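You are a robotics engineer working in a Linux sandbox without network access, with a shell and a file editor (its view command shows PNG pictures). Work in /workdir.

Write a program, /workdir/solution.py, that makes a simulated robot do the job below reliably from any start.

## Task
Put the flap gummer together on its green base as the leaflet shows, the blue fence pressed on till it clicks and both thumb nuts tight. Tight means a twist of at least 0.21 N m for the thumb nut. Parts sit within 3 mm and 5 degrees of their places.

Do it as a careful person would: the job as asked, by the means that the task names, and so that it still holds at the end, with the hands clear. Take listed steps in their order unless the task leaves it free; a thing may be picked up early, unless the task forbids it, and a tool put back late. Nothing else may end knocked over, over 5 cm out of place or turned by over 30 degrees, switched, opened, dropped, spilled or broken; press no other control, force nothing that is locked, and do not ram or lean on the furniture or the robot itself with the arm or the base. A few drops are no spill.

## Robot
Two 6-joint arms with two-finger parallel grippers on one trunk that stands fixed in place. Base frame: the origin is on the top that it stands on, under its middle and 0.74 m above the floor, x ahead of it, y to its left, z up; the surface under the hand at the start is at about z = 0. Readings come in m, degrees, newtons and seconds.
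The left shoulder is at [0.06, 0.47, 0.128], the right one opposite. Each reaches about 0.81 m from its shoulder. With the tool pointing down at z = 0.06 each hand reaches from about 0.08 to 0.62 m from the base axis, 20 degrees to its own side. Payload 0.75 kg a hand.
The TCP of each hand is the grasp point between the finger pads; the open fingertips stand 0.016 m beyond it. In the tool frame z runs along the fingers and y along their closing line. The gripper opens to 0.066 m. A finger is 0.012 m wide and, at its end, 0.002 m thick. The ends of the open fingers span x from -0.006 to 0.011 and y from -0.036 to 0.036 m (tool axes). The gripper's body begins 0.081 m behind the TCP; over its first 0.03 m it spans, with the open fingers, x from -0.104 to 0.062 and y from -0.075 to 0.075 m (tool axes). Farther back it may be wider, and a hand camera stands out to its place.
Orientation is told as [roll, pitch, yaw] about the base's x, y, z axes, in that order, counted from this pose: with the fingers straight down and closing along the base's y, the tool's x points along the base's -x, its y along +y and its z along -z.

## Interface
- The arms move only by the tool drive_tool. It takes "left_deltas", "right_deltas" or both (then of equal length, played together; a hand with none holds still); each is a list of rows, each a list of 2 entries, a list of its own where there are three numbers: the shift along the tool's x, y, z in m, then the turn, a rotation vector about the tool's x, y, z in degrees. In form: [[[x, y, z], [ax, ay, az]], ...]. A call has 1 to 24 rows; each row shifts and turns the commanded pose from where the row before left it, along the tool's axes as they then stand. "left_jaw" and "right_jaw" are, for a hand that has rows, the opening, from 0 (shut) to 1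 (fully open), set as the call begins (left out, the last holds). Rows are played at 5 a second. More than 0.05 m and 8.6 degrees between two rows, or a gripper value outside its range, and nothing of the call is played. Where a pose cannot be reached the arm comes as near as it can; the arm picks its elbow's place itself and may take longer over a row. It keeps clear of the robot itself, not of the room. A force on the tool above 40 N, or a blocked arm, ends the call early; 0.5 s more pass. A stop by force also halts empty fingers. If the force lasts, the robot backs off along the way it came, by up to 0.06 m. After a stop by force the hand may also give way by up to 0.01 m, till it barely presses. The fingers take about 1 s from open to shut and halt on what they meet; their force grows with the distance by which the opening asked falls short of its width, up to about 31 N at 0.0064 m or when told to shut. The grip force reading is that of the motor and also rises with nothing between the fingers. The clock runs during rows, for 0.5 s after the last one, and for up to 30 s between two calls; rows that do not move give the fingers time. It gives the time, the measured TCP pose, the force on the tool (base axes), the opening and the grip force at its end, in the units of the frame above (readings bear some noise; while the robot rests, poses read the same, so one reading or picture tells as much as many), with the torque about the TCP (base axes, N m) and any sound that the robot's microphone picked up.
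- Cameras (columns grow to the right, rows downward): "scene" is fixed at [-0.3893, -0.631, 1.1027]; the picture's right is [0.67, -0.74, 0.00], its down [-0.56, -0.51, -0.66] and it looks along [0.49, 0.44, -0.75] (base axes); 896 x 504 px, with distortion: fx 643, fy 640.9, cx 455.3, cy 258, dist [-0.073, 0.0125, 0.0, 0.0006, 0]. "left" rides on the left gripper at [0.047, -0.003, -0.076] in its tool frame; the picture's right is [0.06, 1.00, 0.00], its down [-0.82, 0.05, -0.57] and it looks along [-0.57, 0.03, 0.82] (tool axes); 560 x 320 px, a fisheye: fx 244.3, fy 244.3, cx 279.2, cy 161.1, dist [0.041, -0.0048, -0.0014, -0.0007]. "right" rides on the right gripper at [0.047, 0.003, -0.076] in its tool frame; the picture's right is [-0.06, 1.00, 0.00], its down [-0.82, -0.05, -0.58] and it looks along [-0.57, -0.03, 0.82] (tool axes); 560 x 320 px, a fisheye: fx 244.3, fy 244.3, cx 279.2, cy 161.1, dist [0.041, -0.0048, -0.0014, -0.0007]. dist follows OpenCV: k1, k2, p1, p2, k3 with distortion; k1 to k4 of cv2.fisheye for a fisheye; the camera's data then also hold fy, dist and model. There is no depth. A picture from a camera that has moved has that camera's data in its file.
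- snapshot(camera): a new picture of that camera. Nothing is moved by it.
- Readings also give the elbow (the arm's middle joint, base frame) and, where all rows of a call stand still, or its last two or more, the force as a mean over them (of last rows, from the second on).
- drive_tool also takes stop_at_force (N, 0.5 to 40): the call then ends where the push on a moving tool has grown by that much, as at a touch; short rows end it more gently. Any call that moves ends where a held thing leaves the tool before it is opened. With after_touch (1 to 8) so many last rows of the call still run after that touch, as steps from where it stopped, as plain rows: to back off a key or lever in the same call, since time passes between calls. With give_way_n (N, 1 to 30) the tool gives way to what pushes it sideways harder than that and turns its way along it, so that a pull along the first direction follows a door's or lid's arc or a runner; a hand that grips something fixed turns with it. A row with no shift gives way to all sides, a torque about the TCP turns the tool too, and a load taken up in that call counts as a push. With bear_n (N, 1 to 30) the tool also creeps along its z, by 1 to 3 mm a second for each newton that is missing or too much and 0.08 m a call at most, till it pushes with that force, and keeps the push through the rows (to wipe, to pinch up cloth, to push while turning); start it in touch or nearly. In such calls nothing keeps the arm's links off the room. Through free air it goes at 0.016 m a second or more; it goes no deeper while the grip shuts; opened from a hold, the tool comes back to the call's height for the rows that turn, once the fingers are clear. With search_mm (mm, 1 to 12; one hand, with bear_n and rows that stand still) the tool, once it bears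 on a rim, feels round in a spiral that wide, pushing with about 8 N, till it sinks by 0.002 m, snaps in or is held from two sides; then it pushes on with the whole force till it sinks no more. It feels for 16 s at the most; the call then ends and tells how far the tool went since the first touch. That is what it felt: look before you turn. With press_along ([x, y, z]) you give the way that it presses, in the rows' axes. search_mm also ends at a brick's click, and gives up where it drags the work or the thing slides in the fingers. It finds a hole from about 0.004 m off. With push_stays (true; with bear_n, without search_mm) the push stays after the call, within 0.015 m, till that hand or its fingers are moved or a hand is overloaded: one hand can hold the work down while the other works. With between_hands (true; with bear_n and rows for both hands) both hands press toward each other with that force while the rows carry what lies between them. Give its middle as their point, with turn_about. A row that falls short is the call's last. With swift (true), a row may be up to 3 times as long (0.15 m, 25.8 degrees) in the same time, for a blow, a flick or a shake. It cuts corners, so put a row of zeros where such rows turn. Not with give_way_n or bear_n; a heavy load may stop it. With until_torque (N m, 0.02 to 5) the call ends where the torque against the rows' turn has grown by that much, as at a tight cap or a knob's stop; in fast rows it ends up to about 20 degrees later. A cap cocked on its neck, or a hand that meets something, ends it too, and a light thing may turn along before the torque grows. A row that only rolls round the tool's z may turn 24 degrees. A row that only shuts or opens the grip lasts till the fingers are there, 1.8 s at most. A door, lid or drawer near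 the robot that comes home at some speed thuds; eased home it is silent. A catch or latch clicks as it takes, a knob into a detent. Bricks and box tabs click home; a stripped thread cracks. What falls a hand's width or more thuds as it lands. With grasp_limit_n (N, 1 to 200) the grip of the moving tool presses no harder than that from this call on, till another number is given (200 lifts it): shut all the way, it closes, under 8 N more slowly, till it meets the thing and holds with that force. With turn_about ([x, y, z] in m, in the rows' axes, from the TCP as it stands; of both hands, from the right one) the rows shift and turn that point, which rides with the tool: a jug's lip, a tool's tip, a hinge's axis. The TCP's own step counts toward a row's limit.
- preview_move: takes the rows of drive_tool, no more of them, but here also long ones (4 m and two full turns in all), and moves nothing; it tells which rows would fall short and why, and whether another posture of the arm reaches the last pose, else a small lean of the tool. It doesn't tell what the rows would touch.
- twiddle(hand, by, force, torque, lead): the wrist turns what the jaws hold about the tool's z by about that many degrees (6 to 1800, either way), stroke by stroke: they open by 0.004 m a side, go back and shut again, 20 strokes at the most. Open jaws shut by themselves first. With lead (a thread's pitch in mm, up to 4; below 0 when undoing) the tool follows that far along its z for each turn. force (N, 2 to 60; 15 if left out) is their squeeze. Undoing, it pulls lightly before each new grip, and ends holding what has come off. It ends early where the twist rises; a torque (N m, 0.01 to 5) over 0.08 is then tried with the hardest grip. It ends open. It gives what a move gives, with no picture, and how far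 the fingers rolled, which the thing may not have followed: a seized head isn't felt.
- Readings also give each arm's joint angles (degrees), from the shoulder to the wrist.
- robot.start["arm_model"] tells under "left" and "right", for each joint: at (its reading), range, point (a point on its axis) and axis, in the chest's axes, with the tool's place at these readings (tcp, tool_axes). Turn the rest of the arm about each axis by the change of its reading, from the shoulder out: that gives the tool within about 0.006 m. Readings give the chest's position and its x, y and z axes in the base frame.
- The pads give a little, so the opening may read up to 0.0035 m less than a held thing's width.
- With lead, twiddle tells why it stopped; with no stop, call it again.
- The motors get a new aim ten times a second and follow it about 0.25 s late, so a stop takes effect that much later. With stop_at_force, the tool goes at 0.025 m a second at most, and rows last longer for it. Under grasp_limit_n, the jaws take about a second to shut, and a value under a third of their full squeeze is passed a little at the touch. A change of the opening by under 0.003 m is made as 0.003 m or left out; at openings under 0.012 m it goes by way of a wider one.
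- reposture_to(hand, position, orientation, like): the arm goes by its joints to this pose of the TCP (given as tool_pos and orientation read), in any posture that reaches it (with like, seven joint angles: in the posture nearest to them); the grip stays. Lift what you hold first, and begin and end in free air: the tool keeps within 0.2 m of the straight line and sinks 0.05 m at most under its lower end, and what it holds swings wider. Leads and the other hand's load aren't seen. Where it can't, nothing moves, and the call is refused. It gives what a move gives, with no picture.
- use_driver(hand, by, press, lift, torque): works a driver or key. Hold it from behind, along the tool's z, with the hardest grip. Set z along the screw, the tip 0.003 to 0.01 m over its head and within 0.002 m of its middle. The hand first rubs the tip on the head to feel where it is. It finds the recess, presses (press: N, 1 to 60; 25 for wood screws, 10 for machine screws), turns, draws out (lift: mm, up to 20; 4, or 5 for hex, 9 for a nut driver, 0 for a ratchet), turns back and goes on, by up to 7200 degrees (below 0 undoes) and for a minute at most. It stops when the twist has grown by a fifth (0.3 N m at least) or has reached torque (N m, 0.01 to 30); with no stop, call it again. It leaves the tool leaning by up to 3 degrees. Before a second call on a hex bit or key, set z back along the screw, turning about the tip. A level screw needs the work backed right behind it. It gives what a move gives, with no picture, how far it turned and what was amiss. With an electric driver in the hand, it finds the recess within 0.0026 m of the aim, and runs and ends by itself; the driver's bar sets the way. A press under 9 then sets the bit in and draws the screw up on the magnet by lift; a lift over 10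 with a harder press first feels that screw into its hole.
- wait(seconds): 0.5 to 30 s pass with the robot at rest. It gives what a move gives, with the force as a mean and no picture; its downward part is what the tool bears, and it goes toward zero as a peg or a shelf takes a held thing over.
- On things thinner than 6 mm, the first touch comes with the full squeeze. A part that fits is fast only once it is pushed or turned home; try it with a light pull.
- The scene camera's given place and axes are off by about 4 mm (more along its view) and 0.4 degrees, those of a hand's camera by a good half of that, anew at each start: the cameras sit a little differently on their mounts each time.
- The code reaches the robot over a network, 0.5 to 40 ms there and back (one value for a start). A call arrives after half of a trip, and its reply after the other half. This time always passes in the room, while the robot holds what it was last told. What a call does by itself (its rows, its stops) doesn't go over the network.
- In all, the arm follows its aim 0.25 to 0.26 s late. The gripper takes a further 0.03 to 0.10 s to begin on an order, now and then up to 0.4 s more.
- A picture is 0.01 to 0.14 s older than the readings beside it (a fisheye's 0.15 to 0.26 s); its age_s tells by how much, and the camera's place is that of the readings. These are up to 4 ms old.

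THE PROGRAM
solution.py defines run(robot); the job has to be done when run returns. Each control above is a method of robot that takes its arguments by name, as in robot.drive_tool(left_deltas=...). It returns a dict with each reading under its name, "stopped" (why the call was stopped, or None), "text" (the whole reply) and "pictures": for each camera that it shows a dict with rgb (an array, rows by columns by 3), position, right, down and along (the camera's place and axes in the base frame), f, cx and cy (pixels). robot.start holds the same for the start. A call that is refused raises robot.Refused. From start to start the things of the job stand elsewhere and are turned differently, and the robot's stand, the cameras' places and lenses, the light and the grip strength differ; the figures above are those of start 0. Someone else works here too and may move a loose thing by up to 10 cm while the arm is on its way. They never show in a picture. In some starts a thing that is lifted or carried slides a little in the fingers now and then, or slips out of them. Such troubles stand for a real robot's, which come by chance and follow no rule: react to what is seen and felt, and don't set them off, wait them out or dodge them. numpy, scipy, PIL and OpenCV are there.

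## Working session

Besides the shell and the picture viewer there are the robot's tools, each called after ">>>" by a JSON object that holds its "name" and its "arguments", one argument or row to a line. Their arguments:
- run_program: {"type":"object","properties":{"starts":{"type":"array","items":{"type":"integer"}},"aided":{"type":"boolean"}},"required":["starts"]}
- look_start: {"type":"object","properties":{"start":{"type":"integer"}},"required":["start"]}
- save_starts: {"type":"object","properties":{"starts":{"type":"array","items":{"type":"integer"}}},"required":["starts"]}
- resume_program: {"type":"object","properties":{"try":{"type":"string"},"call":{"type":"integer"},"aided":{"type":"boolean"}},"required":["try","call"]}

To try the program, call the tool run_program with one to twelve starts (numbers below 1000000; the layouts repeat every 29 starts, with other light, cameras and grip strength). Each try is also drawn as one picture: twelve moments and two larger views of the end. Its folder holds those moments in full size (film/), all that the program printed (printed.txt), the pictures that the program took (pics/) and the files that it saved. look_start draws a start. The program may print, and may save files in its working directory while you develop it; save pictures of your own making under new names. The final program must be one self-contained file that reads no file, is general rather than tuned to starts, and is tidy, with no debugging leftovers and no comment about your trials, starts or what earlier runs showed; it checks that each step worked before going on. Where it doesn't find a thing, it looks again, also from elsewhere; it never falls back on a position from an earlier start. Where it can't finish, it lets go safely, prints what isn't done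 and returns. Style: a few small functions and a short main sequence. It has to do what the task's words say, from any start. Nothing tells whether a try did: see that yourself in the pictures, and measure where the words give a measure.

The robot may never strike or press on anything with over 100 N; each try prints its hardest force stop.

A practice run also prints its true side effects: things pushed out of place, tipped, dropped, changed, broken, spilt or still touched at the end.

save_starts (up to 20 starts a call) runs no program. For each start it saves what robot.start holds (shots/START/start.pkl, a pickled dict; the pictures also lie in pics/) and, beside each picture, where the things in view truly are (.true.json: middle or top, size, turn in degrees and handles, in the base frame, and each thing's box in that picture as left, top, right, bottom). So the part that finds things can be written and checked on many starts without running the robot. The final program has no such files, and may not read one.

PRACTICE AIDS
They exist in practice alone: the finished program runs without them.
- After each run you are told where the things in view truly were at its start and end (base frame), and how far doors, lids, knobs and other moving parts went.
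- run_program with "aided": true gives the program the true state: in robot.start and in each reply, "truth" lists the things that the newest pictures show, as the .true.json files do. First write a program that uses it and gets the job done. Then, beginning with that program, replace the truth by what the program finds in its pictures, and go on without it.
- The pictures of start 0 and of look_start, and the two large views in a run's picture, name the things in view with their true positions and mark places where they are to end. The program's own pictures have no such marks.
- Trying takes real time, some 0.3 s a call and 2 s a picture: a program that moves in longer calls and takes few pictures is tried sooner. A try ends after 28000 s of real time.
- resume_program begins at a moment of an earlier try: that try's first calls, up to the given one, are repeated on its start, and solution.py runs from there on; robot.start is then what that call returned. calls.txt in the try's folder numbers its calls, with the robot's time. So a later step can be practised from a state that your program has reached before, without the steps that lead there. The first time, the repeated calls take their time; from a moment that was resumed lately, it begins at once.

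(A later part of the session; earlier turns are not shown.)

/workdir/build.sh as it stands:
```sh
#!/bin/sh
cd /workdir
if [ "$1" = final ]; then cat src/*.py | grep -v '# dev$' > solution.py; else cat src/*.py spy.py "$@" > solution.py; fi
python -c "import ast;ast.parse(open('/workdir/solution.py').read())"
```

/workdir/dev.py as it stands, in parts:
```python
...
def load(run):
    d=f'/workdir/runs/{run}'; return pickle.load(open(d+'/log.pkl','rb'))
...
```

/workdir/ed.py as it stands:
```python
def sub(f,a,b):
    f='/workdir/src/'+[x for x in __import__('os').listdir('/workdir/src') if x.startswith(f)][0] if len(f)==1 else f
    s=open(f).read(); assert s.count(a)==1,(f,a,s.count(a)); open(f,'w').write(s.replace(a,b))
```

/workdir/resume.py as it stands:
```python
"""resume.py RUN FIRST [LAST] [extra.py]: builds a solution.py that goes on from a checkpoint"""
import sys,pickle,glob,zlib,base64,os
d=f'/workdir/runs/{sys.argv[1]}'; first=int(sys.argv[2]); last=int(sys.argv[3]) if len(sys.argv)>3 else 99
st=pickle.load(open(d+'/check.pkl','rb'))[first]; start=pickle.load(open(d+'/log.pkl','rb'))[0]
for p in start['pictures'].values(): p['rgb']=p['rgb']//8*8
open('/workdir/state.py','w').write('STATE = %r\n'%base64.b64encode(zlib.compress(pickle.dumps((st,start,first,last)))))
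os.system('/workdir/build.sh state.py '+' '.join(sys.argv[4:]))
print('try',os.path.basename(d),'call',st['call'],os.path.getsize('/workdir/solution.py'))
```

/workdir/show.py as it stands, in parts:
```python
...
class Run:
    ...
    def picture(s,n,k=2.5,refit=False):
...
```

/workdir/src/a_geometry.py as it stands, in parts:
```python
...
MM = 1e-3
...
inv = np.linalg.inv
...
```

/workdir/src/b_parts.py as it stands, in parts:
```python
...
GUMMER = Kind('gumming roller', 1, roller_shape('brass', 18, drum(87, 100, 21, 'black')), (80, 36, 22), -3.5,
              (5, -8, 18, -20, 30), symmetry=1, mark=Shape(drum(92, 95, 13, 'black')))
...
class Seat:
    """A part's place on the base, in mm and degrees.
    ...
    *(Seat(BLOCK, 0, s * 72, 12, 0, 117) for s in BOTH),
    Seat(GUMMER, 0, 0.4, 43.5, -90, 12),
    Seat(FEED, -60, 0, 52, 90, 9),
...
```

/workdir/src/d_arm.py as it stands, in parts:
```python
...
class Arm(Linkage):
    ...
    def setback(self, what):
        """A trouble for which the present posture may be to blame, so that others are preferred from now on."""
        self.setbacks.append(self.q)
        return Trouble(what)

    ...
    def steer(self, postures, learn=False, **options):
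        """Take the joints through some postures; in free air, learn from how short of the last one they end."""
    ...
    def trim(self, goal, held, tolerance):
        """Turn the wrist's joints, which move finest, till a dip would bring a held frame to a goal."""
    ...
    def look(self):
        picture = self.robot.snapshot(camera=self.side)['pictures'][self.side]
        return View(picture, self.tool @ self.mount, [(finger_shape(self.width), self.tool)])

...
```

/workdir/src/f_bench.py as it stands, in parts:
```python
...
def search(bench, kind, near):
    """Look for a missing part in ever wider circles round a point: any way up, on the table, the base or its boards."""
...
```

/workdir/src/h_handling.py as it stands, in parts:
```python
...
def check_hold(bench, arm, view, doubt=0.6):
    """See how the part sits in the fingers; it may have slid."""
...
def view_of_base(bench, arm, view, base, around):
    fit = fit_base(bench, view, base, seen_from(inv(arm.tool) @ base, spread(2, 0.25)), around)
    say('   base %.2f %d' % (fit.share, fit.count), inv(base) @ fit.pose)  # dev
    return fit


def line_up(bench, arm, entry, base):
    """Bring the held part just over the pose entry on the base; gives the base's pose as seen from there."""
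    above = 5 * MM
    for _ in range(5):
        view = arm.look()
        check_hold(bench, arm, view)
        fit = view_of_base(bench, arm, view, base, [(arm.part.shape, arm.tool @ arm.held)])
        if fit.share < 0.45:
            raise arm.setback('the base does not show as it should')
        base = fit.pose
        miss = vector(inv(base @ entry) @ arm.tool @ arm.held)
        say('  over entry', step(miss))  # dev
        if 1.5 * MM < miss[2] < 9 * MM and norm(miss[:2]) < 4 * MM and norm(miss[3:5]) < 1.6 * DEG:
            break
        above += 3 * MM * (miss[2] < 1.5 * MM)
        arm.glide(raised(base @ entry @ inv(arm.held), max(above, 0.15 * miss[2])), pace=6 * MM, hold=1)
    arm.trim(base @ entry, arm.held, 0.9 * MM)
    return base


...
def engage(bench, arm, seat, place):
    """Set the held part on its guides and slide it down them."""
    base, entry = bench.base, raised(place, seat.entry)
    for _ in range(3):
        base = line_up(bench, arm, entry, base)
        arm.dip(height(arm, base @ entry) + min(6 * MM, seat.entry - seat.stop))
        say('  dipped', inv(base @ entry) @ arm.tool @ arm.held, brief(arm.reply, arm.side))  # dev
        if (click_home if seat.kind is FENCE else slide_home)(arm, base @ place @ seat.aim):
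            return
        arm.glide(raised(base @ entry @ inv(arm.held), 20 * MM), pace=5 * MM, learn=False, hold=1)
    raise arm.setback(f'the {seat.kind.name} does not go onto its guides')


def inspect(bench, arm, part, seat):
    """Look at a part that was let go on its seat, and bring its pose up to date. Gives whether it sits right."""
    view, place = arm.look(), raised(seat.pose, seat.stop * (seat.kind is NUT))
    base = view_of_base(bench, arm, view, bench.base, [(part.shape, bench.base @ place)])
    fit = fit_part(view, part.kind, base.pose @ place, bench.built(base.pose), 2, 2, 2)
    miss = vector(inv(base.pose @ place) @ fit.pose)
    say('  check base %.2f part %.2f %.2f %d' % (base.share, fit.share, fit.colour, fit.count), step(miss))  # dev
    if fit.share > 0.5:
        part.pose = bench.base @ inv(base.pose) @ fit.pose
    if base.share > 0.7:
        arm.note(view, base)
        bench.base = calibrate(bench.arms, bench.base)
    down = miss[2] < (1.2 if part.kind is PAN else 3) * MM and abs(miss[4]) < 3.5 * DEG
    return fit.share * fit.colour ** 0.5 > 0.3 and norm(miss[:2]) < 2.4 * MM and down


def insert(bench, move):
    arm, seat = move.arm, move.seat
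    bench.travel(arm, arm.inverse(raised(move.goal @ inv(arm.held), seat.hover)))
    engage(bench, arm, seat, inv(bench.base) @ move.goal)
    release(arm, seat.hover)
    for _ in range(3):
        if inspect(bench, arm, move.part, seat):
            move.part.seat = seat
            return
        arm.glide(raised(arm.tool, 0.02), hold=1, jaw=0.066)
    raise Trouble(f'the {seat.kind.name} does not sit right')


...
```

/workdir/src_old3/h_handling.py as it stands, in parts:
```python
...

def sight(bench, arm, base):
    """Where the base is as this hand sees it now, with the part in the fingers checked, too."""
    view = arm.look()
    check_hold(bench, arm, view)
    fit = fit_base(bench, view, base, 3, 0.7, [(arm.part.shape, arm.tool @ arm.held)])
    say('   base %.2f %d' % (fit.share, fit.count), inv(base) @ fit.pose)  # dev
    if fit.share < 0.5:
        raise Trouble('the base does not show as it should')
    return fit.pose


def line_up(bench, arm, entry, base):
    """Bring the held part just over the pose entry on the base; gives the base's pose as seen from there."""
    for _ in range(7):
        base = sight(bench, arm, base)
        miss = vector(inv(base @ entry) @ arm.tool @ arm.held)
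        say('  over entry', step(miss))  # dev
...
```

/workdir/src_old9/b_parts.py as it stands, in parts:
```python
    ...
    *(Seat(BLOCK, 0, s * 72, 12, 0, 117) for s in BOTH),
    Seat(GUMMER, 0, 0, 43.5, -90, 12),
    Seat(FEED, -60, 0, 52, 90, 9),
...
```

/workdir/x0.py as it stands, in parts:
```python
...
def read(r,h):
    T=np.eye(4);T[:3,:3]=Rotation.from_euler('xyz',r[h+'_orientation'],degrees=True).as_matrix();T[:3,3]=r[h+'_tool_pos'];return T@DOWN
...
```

```bash
cd /workdir && python - <<'E'
import pickle,glob,sys,re,numpy as np
for d in sorted(sum([glob.glob(f'runs/{p}*') for p in ('037_','038_','043_')],[])):
    try: s,log=pickle.load(open(d+'/log.pkl','rb'))
    except Exception: continue
    L=open(d+'/printed.txt').read().split('\n')
    T=[(i+1,r['truth']) for i,(n,kw,r) in enumerate(log) if isinstance(r,dict) and r.get('truth')]
    bars=[t for _,tr in T for t in tr if t['name']=='tie bar']
    if not bars or abs(bars[-1]['centre'][2]-.106)>.004: continue
    y0=round(bars[-1]['centre'][1]/.05)*.05
    def at(name,n):
        c=[t for i,tr in T if i>=n for t in tr if t['name']==name]
        return '%d,%d'%(round((c[0]['centre'][1]-y0)*1000),c[0]['centre'][2]*1000)
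    out=d[14:]
    for name in('gumming roller','rubber roller'):
        i=[i for i,l in enumerate(L) if 'MOVE '+name in l and 'seat' in l][-1]
        j=next(k for k in range(i,len(L)) if 'check base' in L[k]); seg=L[i:j+1]
        out+=' |'
        for l in seg:
            if 'lowered' in l or 'dipped' in l:
                m=re.search(r'\[(\S+) (\S+) (\S+) .*F \[.*, (\S+)\]',l); out+=' z%s F%.0f(%s)'%(m[3],float(m[4]),at(name,int(l.split()[0])))
    print(out)
E
```

```text
58 | z-8.8 F-1(-7,46) z0.1 F1(-9,44) z-0.2 F5(-9,44) z-0.3 F8(-9,44) | z-4.6 F-0(-1,87) z0.8 F0(-1,80) z0.6 F7(-1,80)
59 | z-5.0 F-1(-7,50) z4.4 F12(-8,48) z-0.3 F-0(-9,44) z-0.5 F10(-9,44) | z-4.9 F-1(-1,87) z0.4 F0(-1,80) z0.4 F11(-1,80)
60 | z-5.5 F-2(-7,50) z-0.4 F6(-7,44) z-0.6 F11(-8,44) | z-5.6 F-1(0,85) z1.2 F4(-1,80) z1.1 F12(-1,80)
62 | z-5.0 F-1(-7,51) z4.4 F8(-8,48) z-0.3 F0(-10,44) z-0.4 F10(-10,44) | z-8.2 F1(-1,84) z1.9 F1(-1,82) z1.2 F10(-1,81)
64 | z-4.2 F-2(-9,51) z0.5 F8(-9,44) | z-5.9 F-1(0,85) z1.0 F2(-1,80) z1.0 F8(-1,80)
65 | z-5.4 F-1(-7,50) z4.4 F4(-8,48) z-0.1 F7(-8,44) z-0.2 F8(-8,44) | z-4.8 F-1(0,87) z0.6 F5(0,80) z0.5 F10(0,80)
67 | z-7.3 F-3(-7,48) z0.1 F-1(-8,44) z0.1 F10(-8,44) | z-4.7 F1(0,87) z0.6 F1(1,80) z0.5 F4(0,80) z0.5 F11(0,80)
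69 | z-5.4 F-2(-6,50) z4.0 F11(-8,48) z-0.7 F1(-9,44) z-0.7 F3(-9,44) z-0.8 F12(-9,44) | z-6.1 F-1(1,85) z1.2 F2(0,80) z1.1 F10(0,80)
70 | z-4.9 F1(-7,51) z0.8 F2(-8,45) z-0.1 F7(-9,44) z-0.2 F10(-9,43) | z-8.6 F-2(1,83) z1.6 F3(-1,81) z1.7 F3(-1,81) z0.7 F9(-2,80)
71 | z-7.7 F-3(-8,48) z-0.0 F1(-9,44) z-0.1 F8(-10,44) | z-4.4 F0(-1,87) z0.4 F1(0,80) z0.3 F9(0,80)
72 | z-4.9 F-1(-5,51) z4.1 F9(-6,48) z-0.5 F-0(-7,44) z-0.6 F8(-7,44) | z-7.4 F-1(1,84) z2.5 F2(0,82) z1.3 F9(0,81) z0.0 F2(0,80) z0.0 F9(0,80)
77 | z-6.0 F-1(-6,50) z3.8 F10(-7,48) z-1.0 F-0(-8,44) z-0.9 F4(-8,44) z-1.1 F8(-8,44) | z-5.2 F-1(-1,87) z0.7 F0(0,81) z0.2 F11(-1,80)
80 | z-5.8 F-1(-6,50) z4.4 F12(-7,48) z-0.3 F4(-10,44) z-0.4 F10(-10,44) | z-6.3 F-1(-1,85) z0.6 F-0(-2,80) z0.3 F11(-2,80)
82 | z-5.9 F0(-7,50) z4.2 F3(-8,48) z4.1 F14(-8,48) z-0.7 F5(-7,44) z-0.8 F10(-7,44) | z-5.8 F-2(-1,86) z1.6 F-1(-1,81) z0.7 F10(-1,80)
84 | z-6.5 F-3(-7,48) z5.5 F3(-8,48) z0.1 F7(-8,44) | z-7.9 F-2(1,84) z0.3 F3(0,81) z-0.3 F10(0,80)
86 | z-5.1 F-2(-6,51) z3.8 F-0(-8,48) z-0.5 F2(-9,44) z-0.6 F9(-9,44) | z-4.9 F1(1,87) z0.8 F1(0,81) z0.1 F5(-1,80) z0.3 F11(-2,80)
79 | z-6.7 F-3(-7,49) z-0.2 F-1(-8,44) z-0.3 F7(-8,44) | z-7.7 F-1(1,84) z0.6 F1(-1,80) z0.6 F7(-1,80) z0.5 F13(-1,80)
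83 | z-5.6 F-2(-6,50) z4.4 F3(-7,48) z4.1 F11(-7,48) z-0.8 F0(-8,44) z-1.0 F9(-8,44) | z-6.5 F-0(0,85) z1.1 F1(0,80) z0.6 F5(-1,80) z0.6 F10(-1,80)
87 | z-7.1 F-1(-7,49) z3.7 F1(-8,48) z-0.3 F4(-9,44) z-0.4 F6(-9,44) z-0.4 F9(-9,44) | z-3.3 F0(0,88) z0.6 F-0(-1,80) z0.3 F10(-1,80)
88 | z-3.7 F-1(-8,51) z5.4 F12(-8,48) z0.6 F0(-10,44) z0.4 F9(-10,44) | z-5.1 F1(0,86) z1.4 F3(-1,80) z1.3 F12(-1,80) z1.0 F1(-2,80) z0.6 F11(-2,80)
90 | z-6.2 F-1(-6,49) z3.9 F4(-7,48) z3.9 F11(-7,48) z-0.4 F-2(-10,44) z-0.5 F11(-10,44) | z-5.8 F-1(-1,86) z0.3 F1(-1,80) z0.0 F7(-1,80)
93 | z-5.9 F-1(-7,50) z4.8 F4(-8,48) z0.3 F6(-9,44) z0.3 F8(-9,44) | z-5.7 F-1(0,86) z0.4 F0(0,80) z0.3 F8(0,80)
94 | z-5.5 F-2(-6,50) z4.3 F3(-7,48) z-0.1 F2(-10,44) z-0.4 F8(-10,44) | z-8.6 F-2(1,83) z0.1 F2(0,80) z-0.1 F11(0,80)
```

```bash
cd /workdir && python - <<'E'
from ed import sub
sub('h', '''def line_up(bench, arm, entry, base):
    """Bring the held part just over the pose entry on the base; gives the base's pose as seen from there."""
    above = 5 * MM
    for _ in range(5):
        view = arm.look()
        check_hold(bench, arm, view)
        fit = view_of_base(bench, arm, view, base, [(arm.part.shape, arm.tool @ arm.held)])
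        if fit.share < 0.45:
            raise arm.setback('the base does not show as it should')
        base = fit.pose
''', '''def sight(bench, arm, base):
    """See the held part and the base in one picture. Gives the base's pose as seen from there."""
    view = arm.look()
    check_hold(bench, arm, view)
    fit = view_of_base(bench, arm, view, base, [(arm.part.shape, arm.tool @ arm.held)])
    if fit.share < 0.45:
        raise arm.setback('the base does not show as it should')
    return fit.pose


def line_up(bench, arm, entry, base):
    """Bring the held part just over the pose entry on the base; gives the base's pose as seen from there."""
    above = 5 * MM
    for _ in range(5):
        base = sight(bench, arm, base)
''')
sub('h', '''(arm, base @ place @ seat.aim):
            return
''', '''(arm, base @ seat.aim @ place):
            return base
''')
sub('h', '''    """Set the held part on its guides and slide it down them."""''', '''    """Set the held part on its guides and slide it down them. Gives the base's pose as last seen."""''')
sub('h', '''    engage(bench, arm, seat, inv(bench.base) @ move.goal)
''', '''    base = engage(bench, arm, seat, inv(bench.base) @ move.goal)
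    if seat.kind.rolls:
        centre(bench, arm, seat, base)
''')
sub('h', '''def inspect(''', '''def centre(bench, arm, seat, base):
    """Shift a seated roller along its bearings till its collars are out of the way of what goes on top."""
    arm.steer([arm.q], hold=1)
    base = sight(bench, arm, base)
    say('  centre from', inv(base @ seat.pose) @ arm.tool @ arm.held)  # dev
    arm.trim(base @ seat.pose, arm.held, 0.5 * MM)
    say('  centred', inv(base @ seat.pose) @ arm.tool @ arm.held)  # dev


def inspect(''')
sub('b', "Seat(GUMMER, 0, 0.4, 43.5, -90, 12),", "Seat(GUMMER, 0, 0, 43.5, -90, 12),")
E
python resume.py 043_start90 3 4
```

```text
try 043_start90 call 198 865047
```

>>> {"name": "resume_program", "arguments": {
  "try": "043_start90",
  "call": 198,
  "aided": true
}}

```text
start 90: the program ran to its end; ended at 343 s after 38 calls; force stops 0; side effects: none; picture: runs/049_start90/film.png
truly, at the start (base frame, m): paste pan middle [0.431, 0.348, 0.011], turned -67.0 degrees; bearing block middle [0.368, -0.224, 0.018], turned 123.0 degrees; bearing block middle [0.307, -0.134, 0.018], turned 129.0 degrees; bearing block middle [0.369, 0.199, 0.018], turned -146.0 degrees; bearing block middle [0.368, -0.285, 0.018], turned 97.0 degrees; gumming roller middle [0.254, 0.321, 0.03], turned -91.0 degrees; rubber roller middle [0.305, 0.503, 0.018], turned -4.0 degrees; feed board middle [0.07, 0.273, 0.01], turned -94.0 degrees; delivery board middle [0.476, 0.543, 0.005], turned 35.0 degrees; bearing cap middle [0.218, -0.157, 0.008], turned 69.0 degrees; bearing cap middle [0.451, -0.166, 0.008], turned 110.0 degrees; tie bar middle [0.599, 0.271, 0.005], turned -157.0 degrees; paper fence middle [0.118, -0.234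, 0.008], turned -157.0 degrees; thumb nut middle [0.482, -0.092, 0.008], turned -122.0 degrees; thumb nut middle [0.467, 0.034, 0.008], turned -174.0 degrees; roller rest middle [0.29, 0.329, 0.018], turned -91.0 degrees
truly, at the end (base frame, m): paste pan middle [0.312, 0.05, 0.023], turned -90.0 degrees; bearing block middle [0.368, -0.224, 0.018], turned 123.0 degrees; bearing block middle [0.307, -0.134, 0.018], turned 129.0 degrees; bearing block middle [0.311, 0.123, 0.03], turned -90.0 degrees; bearing block middle [0.312, -0.023, 0.03], turned -90.0 degrees; gumming roller middle [0.312, 0.042, 0.044], turned -90.0 degrees; rubber roller middle [0.305, 0.503, 0.018], turned -4.0 degrees; feed board middle [0.07, 0.273, 0.01], turned -94.0 degrees; delivery board middle [0.476, 0.543, 0.005], turned 35.0 degrees; bearing cap middle [0.218, -0.157, 0.008], turned 69.0 degrees; bearing cap middle [0.451, -0.166, 0.008], turned 110.0 degrees; tie bar middle [0.599, 0.271, 0.005], turned -157.0 degrees; paper fence middle [0.118, -0.234, 0.008], turned -157.0 degrees; thumb nut middle [0.482, -0.092, 0.008], turned -122.0 degrees; thumb nut middle [0.467, 0.034, 0.008], turned -174.0 degrees; letter g block middle [0.377, -0.375, 0.012], turned -83.0 degrees
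   base 0.76 364 [0.0 -0.0 -0.0 | 0.1 0.0 0.0]
 219   over entry [-0.7 0.6 3.6 | -0.1 0.4 -0.3]
 219       trim [ 0.    0.    0.   -0.23 -0.22 -0.27] [ 1.1 -0.3 -0.   0.3]
 220       trim [ 0.    0.    0.    0.08  0.12 -0.22] [-0.5 -0.   0.   0.2]
 221   dipped [-1.7 -0.2 -6.4 | -0.6 1.2 -0.2] F [-0.6, 3.4, -2.3] 
 222    lowered -1 [-1.1 -0.1 0.8 | 0.1 0.3 -0.2] F [4.1, -5.3, 0.6] 
 223    lowered -4 [-0.8 -0.0 0.8 | 0.1 0.0 -0.0] F [0.4, -1.0, 8.7] 
 225    held 0.78 72 [2.6 -0.0 -3.2 | 0.0 0.7 0.0]
 225    base 0.73 346 [-0.0 0.1 0.4 | -0.1 -0.2 0.1]
 225   centre from [-0.6 -0.6 0.3 | -0.2 -0.1 0.4]
 225       trim [ 0.    0.    0.    0.06 -0.22  0.38] [ 0.6  0.6 -0.  -0.4]
 226       trim [ 0.    0.    0.    0.02 -0.1   0.21] [ 0.3  0.3 -0.  -0.2]
 226   centred [-0.3 -0.3 0.3 | -0.1 -0.2 0.2]
 228    opened [0.1 -0.3 -0.1 | 0.1 -0.0 0.0] 0.1
 231    base 0.84 462 [0.5 0.0 -0.3 | 0.1 -0.0 0.1]
 231   check base 0.84 part 0.84 0.90 46 [-0.1 -0.2 -0.3 | -0.1 0.2 0.3]
                                                                                                                                                                                                                                                                                                                                                                                                                                                                                                                                                                                                                                                                                                                                                                                                                                                                                                                                                                                                                                                                                                                                                                                                                                                                                                                                                                                                                                                                       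                                                                                     cpu 4 calls 38
```

```bash
cd /workdir && ./build.sh
```

```text
(no output)
```

>>> {"name": "run_program", "arguments": {
  "starts": [110,111,112,113,114,115,116,117,118,119,120,121],
  "aided": true
}}

```text
start 110: the program did not end by itself; ended at 826 s after 614 calls; force stops 0; side effects: none; picture: runs/050_start110/film.png
truly, at the start (base frame, m): paste pan middle [0.325, 0.194, 0.011], turned 102.0 degrees; bearing block middle [0.1, -0.037, 0.018], turned -93.0 degrees; bearing block middle [0.428, -0.008, 0.018], turned 117.0 degrees; bearing block middle [0.402, -0.295, 0.018], turned 109.0 degrees; bearing block middle [0.285, -0.208, 0.018], turned 169.0 degrees; gumming roller middle [0.04, 0.163, 0.023], turned -174.0 degrees; rubber roller middle [0.51, 0.504, 0.018], turned -173.0 degrees; feed board middle [0.34, 0.503, 0.01], turned -78.0 degrees; delivery board middle [0.554, 0.357, 0.005], turned -120.0 degrees; bearing cap middle [0.38, -0.186, 0.008], turned 154.0 degrees; bearing cap middle [0.426, -0.109, 0.008], turned 134.0 degrees; tie bar middle [0.45, 0.163, 0.005], turned -92.0 degrees; paper fence middle [0.141, -0.353, 0.008], turned 123.0 degrees; thumb nut middle [0.069, -0.249, 0.008], turned -44.0 degrees; thumb nut middle [0.314, -0.28, 0.008], turned -78.0 degrees; roller rest middle [0.129, 0.199, 0.018], turned -91.0 degrees
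truly, at the end (base frame, m): paste pan middle [0.262, 0.0, 0.023], turned 90.0 degrees; bearing block middle [0.262, 0.073, 0.03], turned -90.0 degrees; bearing block middle [0.263, 0.073, 0.067], turned 90.0 degrees; bearing block middle [0.261, -0.072, 0.03], turned -90.0 degrees; bearing block middle [0.263, -0.072, 0.067], turned 90.0 degrees; gumming roller middle [0.262, -0.007, 0.044], turned -90.0 degrees; rubber roller middle [0.263, -0.001, 0.08], turned 90.0 degrees; feed board middle [0.202, -0.001, 0.062], turned -91.0 degrees; delivery board middle [0.323, 0.0, 0.057], turned -90.0 degrees; bearing cap middle [0.261, -0.073, 0.093], turned 90.0 degrees; bearing cap middle [0.262, 0.072, 0.093], turned 90.0 degrees; tie bar middle [0.281, 0.0, 0.106], turned -90.0 degrees; paper fence middle [0.203, 0.057, 0.07], turned 90.0 degrees; thumb nut middle [0.069, -0.249, 0.008], turned -44.0 degrees; thumb nut middle [0.314, -0.28, 0.008], turned -78.0 degrees; letter g block middle [0.327, -0.425, 0.012], turned -83.0 degrees
 | 0.1 -0.7 -0.1]
 570    base 0.75 449 [-0.2 -0.8 -0.7 | -0.1 -0.1 0.1]
 570   over entry [1.4 0.9 24.8 | 0.1 -0.2 -0.0]
 572    held 0.64 116 [-0.2 -0.1 -1.9 | 0.1 -0.8 -0.2]
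 572    base 0.73 418 [0.4 -0.1 0.4 | 0.0 -0.0 -0.2]
 572   over entry [0.4 0.5 4.4 | -0.0 -0.2 0.3]
 572       trim [ 0.    0.    0.   -0.01  0.2   0.39] [-0.4 -0.5  0.1 -0.4]
 573   dipped [0.2 0.6 -6.2 | -1.2 0.6 0.4] F [-2.1, -3.1, -1.0] 
 574    lowered 26 [-0.7 1.2 27.6 | 0.1 -0.1 -0.0] F [3.7, 7.1, 1.6] 
 575    lowered 14 [-0.2 1.5 16.1 | 0.5 0.1 -0.0] F [-0.5, 1.4, 1.9] 
 576    lowered 2 [-0.4 1.5 3.5 | 0.3 -0.2 -0.1] F [0.8, 1.6, 2.2] 
 577    lowered -1 [-0.5 1.4 0.2 | 0.4 -0.3 -0.2] F [1.1, 3.7, 2.7] 
 578    lowered -4 [-0.5 1.4 -0.8 | 0.4 -0.4 -0.3] F [2.0, 2.8, 7.0] 
 580    opened [0.1 0.0 -0.1 | -0.0 -0.0 0.0] 0.0
 583    base 0.80 595 [0.5 -1.1 0.3 | -0.1 -0.1 -0.1]
 583   check base 0.80 part 0.71 0.95 82 [-0.7 -0.1 -0.5 | 0.0 -0.1 -0.5]
 583 MOVE tie bar left score -0.2 seat grip [-1.9 0.0 18.7 | 9.4 0.0 179.8] from [454.9 164.1 0.0 | 0.0 0.0 88.4] to [284.8 0.7 101.0 | 0.0 0.0 90.0]
 588    follow 1.00 0.95 176 [-1.4 2.2 -3.9 | -0.0 -0.1 -0.5]
 590    follow 1.00 0.80 220 [0.2 1.0 -0.1 | -0.0 -0.2 0.1]
 592    follow 1.00 0.66 249 [0.1 0.2 0.6 | 0.0 -0.2 -0.1]
 592       trim [0.   0.   0.   0.04 0.29 0.13] [-0.8  0.7 -0.1 -0.2]
 595    grasp miss [-0.7 -0.4 -1.1 | -0.7 -0.7 -0.1]
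 596    width 23.5 [-0.7 -0.0 -0.2 | -0.0 -0.8 0.0]
 598    held 0.79 176 [-1.6 0.1 0.3 | -0.0 -0.6 -0.1]
 601    held 0.91 204 [-1.6 -0.1 0.4 | 0.0 -0.7 -0.2]
 601    base 0.86 203 [0.8 -0.1 0.4 | -0.1 -0.3 -0.1]
 601   over entry [-2.4 5.7 25.7 | 0.3 -0.1 -0.5]
 603    held 0.94 209 [-1.5 -0.1 0.4 | -0.0 -0.6 -0.2]
 603    base 0.88 196 [-0.7 -1.0 -1.3 | -0.2 -0.2 -0.2]
 603   over entry [1.5 -1.2 4.9 | 0.1 -0.5 0.2]
 603       trim [ 0.    0.    0.   -0.47 -0.22  0.19] [-1.5  1.2  0.1 -0.2]
 604       trim [ 0.    0.    0.   -0.08  0.3  -0.05] [ 0.9  0.8 -0.1  0. ]
 605       trim [ 0.    0.    0.   -0.02 -0.09 -0.04] [-0.4 -0.1  0.   0.1]
 606   dipped [0.3 0.5 -3.8 | 0.8 -0.9 -0.1] F [0.0, 1.4, -1.0] 
 607    lowered 12 [0.3 1.0 11.4 | 0.3 0.0 0.1] F [5.5, -8.5, -0.2] 
 608    lowered 0 [0.1 0.9 2.1 | -0.0 0.1 0.0] F [1.1, -1.4, 1.9] 
 609    lowered -2 [-0.1 0.9 -0.2 | -0.1 0.2 -0.1] F [1.2, -3.9, 9.4] 
 611    opened [-0.2 0.1 -0.1 | 0.0 0.0 -0.0] 0.1
 614    base 0.85 240 [0.1 -0.8 1.0 | -0.2 -0.2 -0.2]
 614   check base 0.85 part 1.00 0.96 175 [0.2 0.4 -0.8 | -0.3 -0.1 -0.1]

start 111: the program ran to its end; ended at 1268 s after 902 calls; force stops 0; side effects: none; picture: runs/050_start111/film.png
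truly, at the start (base frame, m): paste pan middle [0.396, 0.239, 0.011], turned -102.0 degrees; bearing block middle [0.385, -0.316, 0.018], turned 159.0 degrees; bearing block middle [0.359, -0.102, 0.018], turned -20.0 degrees; bearing block middle [0.168, 0.029, 0.018], turned -15.0 degrees; bearing block middle [0.48, -0.182, 0.018], turned -173.0 degrees; gumming roller middle [0.54, 0.392, 0.019], turned 62.0 degrees; rubber roller middle [0.387, 0.033, 0.03], turned -27.0 degrees; feed board middle [0.29, 0.501, 0.01], turned 164.0 degrees; delivery board middle [0.479, 0.401, 0.005], turned -105.0 degrees; bearing cap middle [0.38, -0.189, 0.008], turned -44.0 degrees; bearing cap middle [0.209, -0.107, 0.008], turned -33.0 degrees; tie bar middle [0.492, 0.206, 0.005], turned -84.0 degrees; paper fence middle [0.174, -0.265, 0.008], turned -160.0 degrees; thumb nut middle [0.592, -0.248, 0.008], turned -107.0 degrees; thumb nut middle [0.22, -0.195, 0.008], turned 128.0 degrees; blue spacer middle [0.277, -0.365, 0.01], turned -89.0 degrees
truly, at the end (base frame, m): paste pan middle [0.312, 0.049, 0.023], turned -90.0 degrees; bearing block middle [0.312, -0.022, 0.067], turned 90.0 degrees; bearing block middle [0.312, -0.022, 0.03], turned 90.0 degrees; bearing block middle [0.312, 0.122, 0.03], turned 90.0 degrees; bearing block middle [0.312, 0.122, 0.068], turned -90.0 degrees; gumming roller middle [0.312, 0.043, 0.043], turned -90.0 degrees; rubber roller middle [0.312, 0.049, 0.081], turned -90.0 degrees; feed board middle [0.252, 0.049, 0.062], turned -90.0 degrees; delivery board middle [0.373, 0.049, 0.057], turned -90.0 degrees; bearing cap middle [0.312, -0.022, 0.093], turned 90.0 degrees; bearing cap middle [0.313, 0.122, 0.094], turned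 -90.0 degrees; tie bar middle [0.332, 0.051, 0.107], turned -90.0 degrees; paper fence middle [0.252, 0.107, 0.07], turned 90.0 degrees; thumb nut middle [0.331, 0.122, 0.12], turned -60.0 degrees; thumb nut middle [0.331, -0.022, 0.119], turned -98.0 degrees; letter g block middle [0.377, -0.375, 0.012], turned -83.0 degrees
0.3 -0.0]
 852    nut 0.67 [-0.1 0.4 0.1 | -0.0 0.0 0.0] aim [-0.2 1.1 19.6 | -0.1 0.0 -0.0]
 854    base 0.71 466 [0.4 -0.7 0.1 | -0.1 0.2 -0.1]
 854    nut 0.72 [-0.6 0.4 -0.6 | -0.0 -0.0 0.0] aim [-0.5 0.5 1.6 | 0.0 0.1 0.0]
 868   twists [0.17 0.14 0.04 0.14 0.14 0.19 0.26 0.21 0.32 0.24 0.32 0.34] idle 0.04 w 0.0292  33.1
 869    opened [0.1 1.4 -0.2 | -0.4 0.0 0.4] 0.0
 873 MOVE tighten nut right score 0 turn
 878    base 0.73 565 [0.3 -0.7 -0.0 | -0.3 0.2 0.0]
 878    nut 0.83 [-0.1 0.4 0.9 | -0.0 0.0 0.0] aim [-0.3 -1.4 31.8 | -0.2 0.1 -0.0]
 880    base 0.73 495 [0.3 -1.0 0.3 | -0.1 0.2 -0.0]
 880    nut 0.72 [-0.2 0.7 0.2 | -0.1 -0.0 0.0] aim [1.2 0.7 18.9 | -0.0 -0.2 0.0]
 882    base 0.74 470 [0.7 -0.7 -0.0 | -0.1 0.2 -0.1]
 882    nut 0.80 [0.1 0.5 0.1 | -0.0 0.0 0.0] aim [1.3 0.3 -0.5 | 0.1 -0.0 -0.0]
 894   twists [ 0.28  0.22  0.3   0.24  0.21  0.15 -0.06  0.2   0.27  0.36  0.36] idle 0.07 w 0.0292  33.2
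 895    opened [0.0 2.0 2.0 | -0.8 0.0 0.9] 0.1
                                                                                                                                                                                                                                                                                                                                                                                                                                                                                                                                                                                                                                                                                                                                                                                                                                                                                                                                                                                                                                                                                                                                                                                                                                                                                                                                                                                                                                                                                                                                                            cpu 131 calls 902

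start 112: the program ran to its end; ended at 1247 s after 835 calls; force stops 0; side effects: none; picture: runs/050_start112/film.png
truly, at the start (base frame, m): paste pan middle [0.436, 0.225, 0.011], turned 97.0 degrees; bearing block middle [0.11, 0.042, 0.018], turned -3.0 degrees; bearing block middle [0.456, 0.037, 0.018], turned -64.0 degrees; bearing block middle [0.401, -0.286, 0.018], turned 62.0 degrees; bearing block middle [0.456, 0.101, 0.018], turned -98.0 degrees; gumming roller middle [0.104, 0.181, 0.019], turned -65.0 degrees; rubber roller middle [0.645, 0.323, 0.018], turned -57.0 degrees; feed board middle [0.307, 0.528, 0.01], turned -149.0 degrees; delivery board middle [0.522, 0.455, 0.005], turned -76.0 degrees; bearing cap middle [0.399, -0.082, 0.008], turned -68.0 degrees; bearing cap middle [0.111, -0.077, 0.008], turned 83.0 degrees; tie bar middle [0.497, 0.244, 0.005], turned -89.0 degrees; paper fence middle [0.214, -0.293, 0.008], turned -157.0 degrees; thumb nut middle [0.268, -0.195, 0.008], turned -67.0 degrees; thumb nut middle [0.164, 0.049, 0.008], turned -159.0 degrees; roller rest middle [0.282, 0.335, 0.018], turned -90.0 degrees
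truly, at the end (base frame, m): paste pan middle [0.312, 0.049, 0.023], turned 90.0 degrees; bearing block middle [0.312, -0.022, 0.067], turned -90.0 degrees; bearing block middle [0.312, 0.122, 0.067], turned 90.0 degrees; bearing block middle [0.312, -0.022, 0.03], turned -90.0 degrees; bearing block middle [0.312, 0.122, 0.03], turned -90.0 degrees; gumming roller middle [0.312, 0.042, 0.044], turned -90.0 degrees; rubber roller middle [0.312, 0.05, 0.08], turned -90.0 degrees; feed board middle [0.252, 0.05, 0.062], turned -91.0 degrees; delivery board middle [0.372, 0.05, 0.057], turned -90.0 degrees; bearing cap middle [0.312, 0.122, 0.093], turned -90.0 degrees; bearing cap middle [0.312, -0.022, 0.093], turned -90.0 degrees; tie bar middle [0.331, 0.05, 0.106], turned -90.0 degrees; paper fence middle [0.253, 0.108, 0.07], turned 90.0 degrees; thumb nut middle [0.331, -0.022, 0.118], turned 1.0 degrees; thumb nut middle [0.331, 0.122, 0.118], turned -115.0 degrees; letter g block middle [0.377, -0.375, 0.012], turned -83.0 degrees
0 0.0 0.8 | 0.0 0.0 0.0] aim [-1.4 1.9 1.8 | -0.1 -0.2 0.0]
 808 !! drive_tool F [0.5, 3.0, 1.8] {'stopped': 'stopped in row 20 (right hand): the torque grew by the amount asked; the commanded pose is now the measured one', 'stopped in row 20 (right hand)': 'the torque grew by the amount asked; the commanded pose is now the measured one'}
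 809   stroke 100.0 0.0 0.0292 True
 810    opened [0.0 0.0 0.0 | 0.0 -0.0 -0.0] 0.0
 815 MOVE tighten nut right score 0 turn
 820    base 0.83 663 [-0.0 -0.2 -1.1 | -0.1 -0.1 -0.2]
 820    nut 0.76 [0.2 0.2 0.8 | -0.0 0.0 0.0] aim [-1.8 -2.0 26.0 | 0.4 0.4 0.0]
 822    base 0.86 643 [-0.1 -0.1 -1.0 | 0.0 -0.2 -0.2]
 822    nut 0.80 [0.4 0.3 0.7 | -0.0 0.0 0.0] aim [0.8 -0.3 17.0 | 0.0 0.2 0.0]
 824    base 0.82 568 [-0.8 -0.3 -1.2 | -0.0 0.0 -0.2]
 824    nut 0.75 [0.0 0.2 0.3 | 0.0 -0.0 0.0] aim [-1.1 -0.1 0.8 | 0.1 -0.1 -0.0]
 828   twists [0.28 0.37 0.46] idle 0.03 w 0.0294  26.9
 829    opened [-0.9 0.3 0.8 | -0.2 -0.3 0.8] 0.0
                                                                                                                                                                                                                                                                                                                                                                                                                                                                                                                                                                                                                                                                                                                                                                                                                                                                                                                                                                                                                                                                                                                                                                                                                                                                                                                                                                                                                                                                                                                                                            cpu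 106 calls 835

start 113: the program did not end by itself; ended at 833 s after 589 calls; force stops 0; side effects: none; picture: runs/050_start113/film.png
truly, at the start (base frame, m): paste pan middle [0.369, 0.156, 0.011], turned -120.0 degrees; bearing block middle [0.154, -0.192, 0.018], turned -147.0 degrees; bearing block middle [0.231, -0.163, 0.018], turned 84.0 degrees; bearing block middle [0.16, -0.358, 0.018], turned -99.0 degrees; bearing block middle [0.415, 0.042, 0.018], turned -48.0 degrees; gumming roller middle [0.085, 0.242, 0.019], turned 132.0 degrees; rubber roller middle [0.279, 0.313, 0.03], turned -88.0 degrees; feed board middle [0.371, 0.359, 0.01], turned -69.0 degrees; delivery board middle [0.55, 0.364, 0.005], turned 104.0 degrees; bearing cap middle [0.407, -0.058, 0.008], turned -17.0 degrees; bearing cap middle [0.413, -0.145, 0.008], turned -98.0 degrees; tie bar middle [0.442, 0.18, 0.005], turned -89.0 degrees; paper fence middle [0.095, 0.029, 0.008], turned -170.0 degrees; thumb nut middle [0.383, -0.205, 0.008], turned 83.0 degrees; thumb nut middle [0.253, -0.233, 0.008], turned -99.0 degrees; roller rest middle [0.242, 0.311, 0.018], turned -88.0 degrees
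truly, at the end (base frame, m): paste pan middle [0.262, -0.001, 0.023], turned -90.0 degrees; bearing block middle [0.262, -0.072, 0.03], turned 90.0 degrees; bearing block middle [0.263, -0.072, 0.067], turned -90.0 degrees; bearing block middle [0.263, 0.072, 0.067], turned 90.0 degrees; bearing block middle [0.262, 0.072, 0.03], turned 90.0 degrees; gumming roller middle [0.262, -0.008, 0.044], turned -90.0 degrees; rubber roller middle [0.263, -0.001, 0.08], turned -90.0 degrees; feed board middle [0.202, 0.0, 0.062], turned -90.0 degrees; delivery board middle [0.323, 0.0, 0.057], turned 90.0 degrees; bearing cap middle [0.263, 0.072, 0.093], turned -90.0 degrees; bearing cap middle [0.262, -0.072, 0.093], turned 90.0 degrees; tie bar middle [0.281, 0.0, 0.106], turned -90.0 degrees; paper fence middle [0.203, 0.058, 0.07], turned -90.0 degrees; thumb nut middle [0.395, 0.036, 0.008], turned -4.0 degrees; thumb nut middle [0.253, -0.233, 0.008], turned -99.0 degrees; leaflet middle [0.584, -0.042, 0.133], turned -89.0 degrees
 0.0 0.7 | -0.0 -1.1 -0.0]
 547    base 0.93 193 [-0.4 -0.0 0.5 | -0.1 -0.2 -0.1]
 547   over entry [0.0 -1.4 4.3 | 0.2 -0.2 -0.1]
 547       trim [ 0.    0.    0.   -0.33  0.16 -0.11] [-0.   1.4  0.   0.1]
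 548       trim [ 0.    0.    0.    0.06 -0.31  0.24] [-0.9 -0.7  0.1 -0.2]
 549       trim [ 0.    0.    0.   -0.29  0.3   0.19] [ 0.5  1.5 -0.  -0.2]
 550       trim [ 0.    0.    0.    0.01  0.32 -0.04] [ 1.1  0.5 -0.1  0. ]
 551       trim [ 0.    0.    0.   -0.03  0.05 -0.04] [ 0.1  0.2 -0.   0. ]
 552   dipped [-0.0 0.5 -5.0 | 1.2 -1.2 -0.0] F [-1.4, 5.5, -1.8] 
 553    lowered 11 [0.2 0.5 10.4 | -0.1 -0.0 -0.1] F [4.0, -9.0, 0.3] 
 554    lowered -1 [0.3 0.6 5.0 | 0.1 0.3 -0.0] F [0.3, -1.7, 10.7] 
 555 !! drive_tool F [-0.1, -0.5, 0.3] {'stopped': 'stopped in row 4 (left hand): it sank and bears again, or is held from two sides; the commanded pose is now the measured one', 'the left tool went since the first touch': [0.0005, -0.0004, -0.0059], 'stopped in row 4 (left hand)': 'it sank and bears again, or is held from two sides; the commanded pose is now the measured one'}
 556       bear 6 {'search_mm': 3} F [-0.3, -0.1, 0.3]  
 556   caught 0 [-0.2 0.0 -0.8 | 0.1 0.4 -0.1] F [-0.3, -0.1, 0.3] 
 557    lowered -3 [-0.3 0.0 -0.8 | 0.1 0.4 -0.1] F [-2.0, 4.3, -0.9] 
 558    lowered -6 [-0.7 -0.0 -0.8 | -0.3 0.6 0.1] F [0.4, -1.4, 11.0] 
 560    opened [-0.8 0.0 -0.0 | -0.1 -0.3 -0.0] 0.1
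 563    base 0.91 246 [1.5 -0.6 -0.8 | -0.1 -0.3 -0.1]
 563   check base 0.91 part 1.00 0.96 178 [-0.0 0.4 -0.6 | 0.1 0.5 -0.2]
 563 MOVE thumb nut right score -6.0 relay grip [3.2 0.0 20.0 | 0.0 13.0 0.0] from [381.2 -200.6 0.0 | 0.0 0.0 -0.2] to [396.2 31.7 0.0 | -0.0 -0.0 -91.7]
 568    follow 0.98 0.94 89 [1.3 -5.3 1.2 | -0.1 -0.3 -1.0]
 570    follow 0.94 0.85 110 [-0.4 -0.6 0.3 | -0.1 -0.5 -3.0]
 572    follow 0.89 0.79 119 [0.6 -0.4 -0.4 | 0.1 -0.4 -1.8]
 572       trim [ 0.    0.    0.   -0.21 -0.33  1.62] [ 1.3 -0.  -0.3 -1.6]
 573       trim [ 0.    0.    0.    0.26 -0.14  0.09] [-0.   1.   0.  -0.2]
 575    grasp miss [1.3 -0.1 -0.6 | -0.9 0.1 -0.0]
 576    width 30.0 [1.4 0.0 -0.7 | 0.0 0.1 0.0]
 578    held 0.86 110 [2.2 0.0 -0.6 | 0.0 -2.2 0.0]
 581    held 0.79 99 [2.1 0.0 -0.5 | 0.0 -2.5 0.0]
 583    lowered -1 [1.2 -0.2 -1.9 | -0.3 -0.4 -0.0] F [-0.3, -3.2, 3.4] 
 584    lowered -4 [0.0 -0.1 -2.0 | 0.0 0.1 -0.0] F [5.2, 7.2, -2.0] 
 585    lowered -6 [-1.4 0.1 -2.3 | 0.2 0.5 -0.1] F [1.2, 0.8, 9.6] 
 587    opened [0.3 -0.4 0.2 | 0.1 -0.0 0.1] 0.0

start 114: the program ran to its end; ended at 1140 s after 817 calls; force stops 0; side effects: none; picture: runs/050_start114/film.png
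truly, at the start (base frame, m): paste pan middle [0.433, 0.287, 0.011], turned -97.0 degrees; bearing block middle [0.461, 0.155, 0.018], turned 80.0 degrees; bearing block middle [0.312, -0.211, 0.018], turned 81.0 degrees; bearing block middle [0.425, -0.134, 0.018], turned 62.0 degrees; bearing block middle [0.126, 0.032, 0.018], turned 145.0 degrees; gumming roller middle [0.142, 0.283, 0.019], turned -106.0 degrees; rubber roller middle [0.123, 0.122, 0.018], turned 11.0 degrees; feed board middle [0.63, 0.398, 0.01], turned 87.0 degrees; delivery board middle [0.336, 0.515, 0.005], turned -82.0 degrees; bearing cap middle [0.463, -0.226, 0.008], turned -5.0 degrees; bearing cap middle [0.452, 0.022, 0.008], turned 146.0 degrees; tie bar middle [0.504, 0.33, 0.005], turned 94.0 degrees; paper fence middle [0.446, -0.313, 0.008], turned -89.0 degrees; thumb nut middle [0.169, -0.185, 0.008], turned -157.0 degrees; thumb nut middle [0.515, -0.274, 0.008], turned 93.0 degrees; blue spacer middle [0.277, -0.365, 0.01], turned -89.0 degrees
truly, at the end (base frame, m): paste pan middle [0.312, 0.05, 0.023], turned -90.0 degrees; bearing block middle [0.312, 0.122, 0.03], turned 90.0 degrees; bearing block middle [0.312, -0.022, 0.03], turned -90.0 degrees; bearing block middle [0.311, -0.022, 0.067], turned -90.0 degrees; bearing block middle [0.312, 0.122, 0.067], turned 90.0 degrees; gumming roller middle [0.312, 0.042, 0.044], turned -90.0 degrees; rubber roller middle [0.312, 0.05, 0.08], turned 90.0 degrees; feed board middle [0.252, 0.051, 0.062], turned -90.0 degrees; delivery board middle [0.372, 0.05, 0.057], turned -90.0 degrees; bearing cap middle [0.312, -0.023, 0.093], turned -90.0 degrees; bearing cap middle [0.313, 0.123, 0.093], turned 90.0 degrees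; tie bar middle [0.33, 0.051, 0.106], turned 90.0 degrees; paper fence middle [0.252, 0.109, 0.07], turned 90.0 degrees; thumb nut middle [0.331, 0.122, 0.118], turned -127.0 degrees; thumb nut middle [0.331, -0.022, 0.118], turned 102.0 degrees; letter f block middle [0.383, -0.44, 0.012], turned -92.0 degrees
-0.0 0.0 0.0] aim [-1.6 -2.8 2.9 | 0.1 0.1 0.0]
 786 !! drive_tool F [1.5, 3.8, 2.2] {'stopped': 'stopped in row 19 (right hand): the torque grew by the amount asked; the commanded pose is now the measured one', 'stopped in row 19 (right hand)': 'the torque grew by the amount asked; the commanded pose is now the measured one'}
 787   stroke 86.0 -0.02 0.0292 True
 788    opened [0.1 -0.7 -0.1 | 0.2 -0.0 0.1] 0.1
 793 MOVE tighten nut right score 0 turn
 798    base 0.83 589 [1.5 0.7 -0.3 | 0.1 -0.5 -0.1]
 798    nut 0.83 [0.6 0.5 -0.4 | -0.0 0.0 0.0] aim [-0.3 0.1 27.3 | 0.1 0.5 0.0]
 800    base 0.77 551 [0.5 -0.6 0.3 | 0.0 -0.4 0.1]
 800    nut 0.86 [0.2 0.3 -1.0 | -0.0 -0.0 0.0] aim [-1.5 -0.2 20.0 | 0.1 0.0 0.0]
 802    base 0.78 513 [0.2 -0.5 -0.2 | 0.1 -0.2 -0.0]
 802    nut 0.82 [0.8 0.4 -0.1 | 0.0 0.1 0.0] aim [-0.3 -0.5 2.2 | -0.0 -0.1 0.0]
 810   twists [0.32 0.24 0.12 0.15 0.4  0.5 ] idle 0.06 w 0.0292  28.5
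 811    opened [-1.3 -0.3 0.6 | 0.1 -0.4 0.6] 0.1
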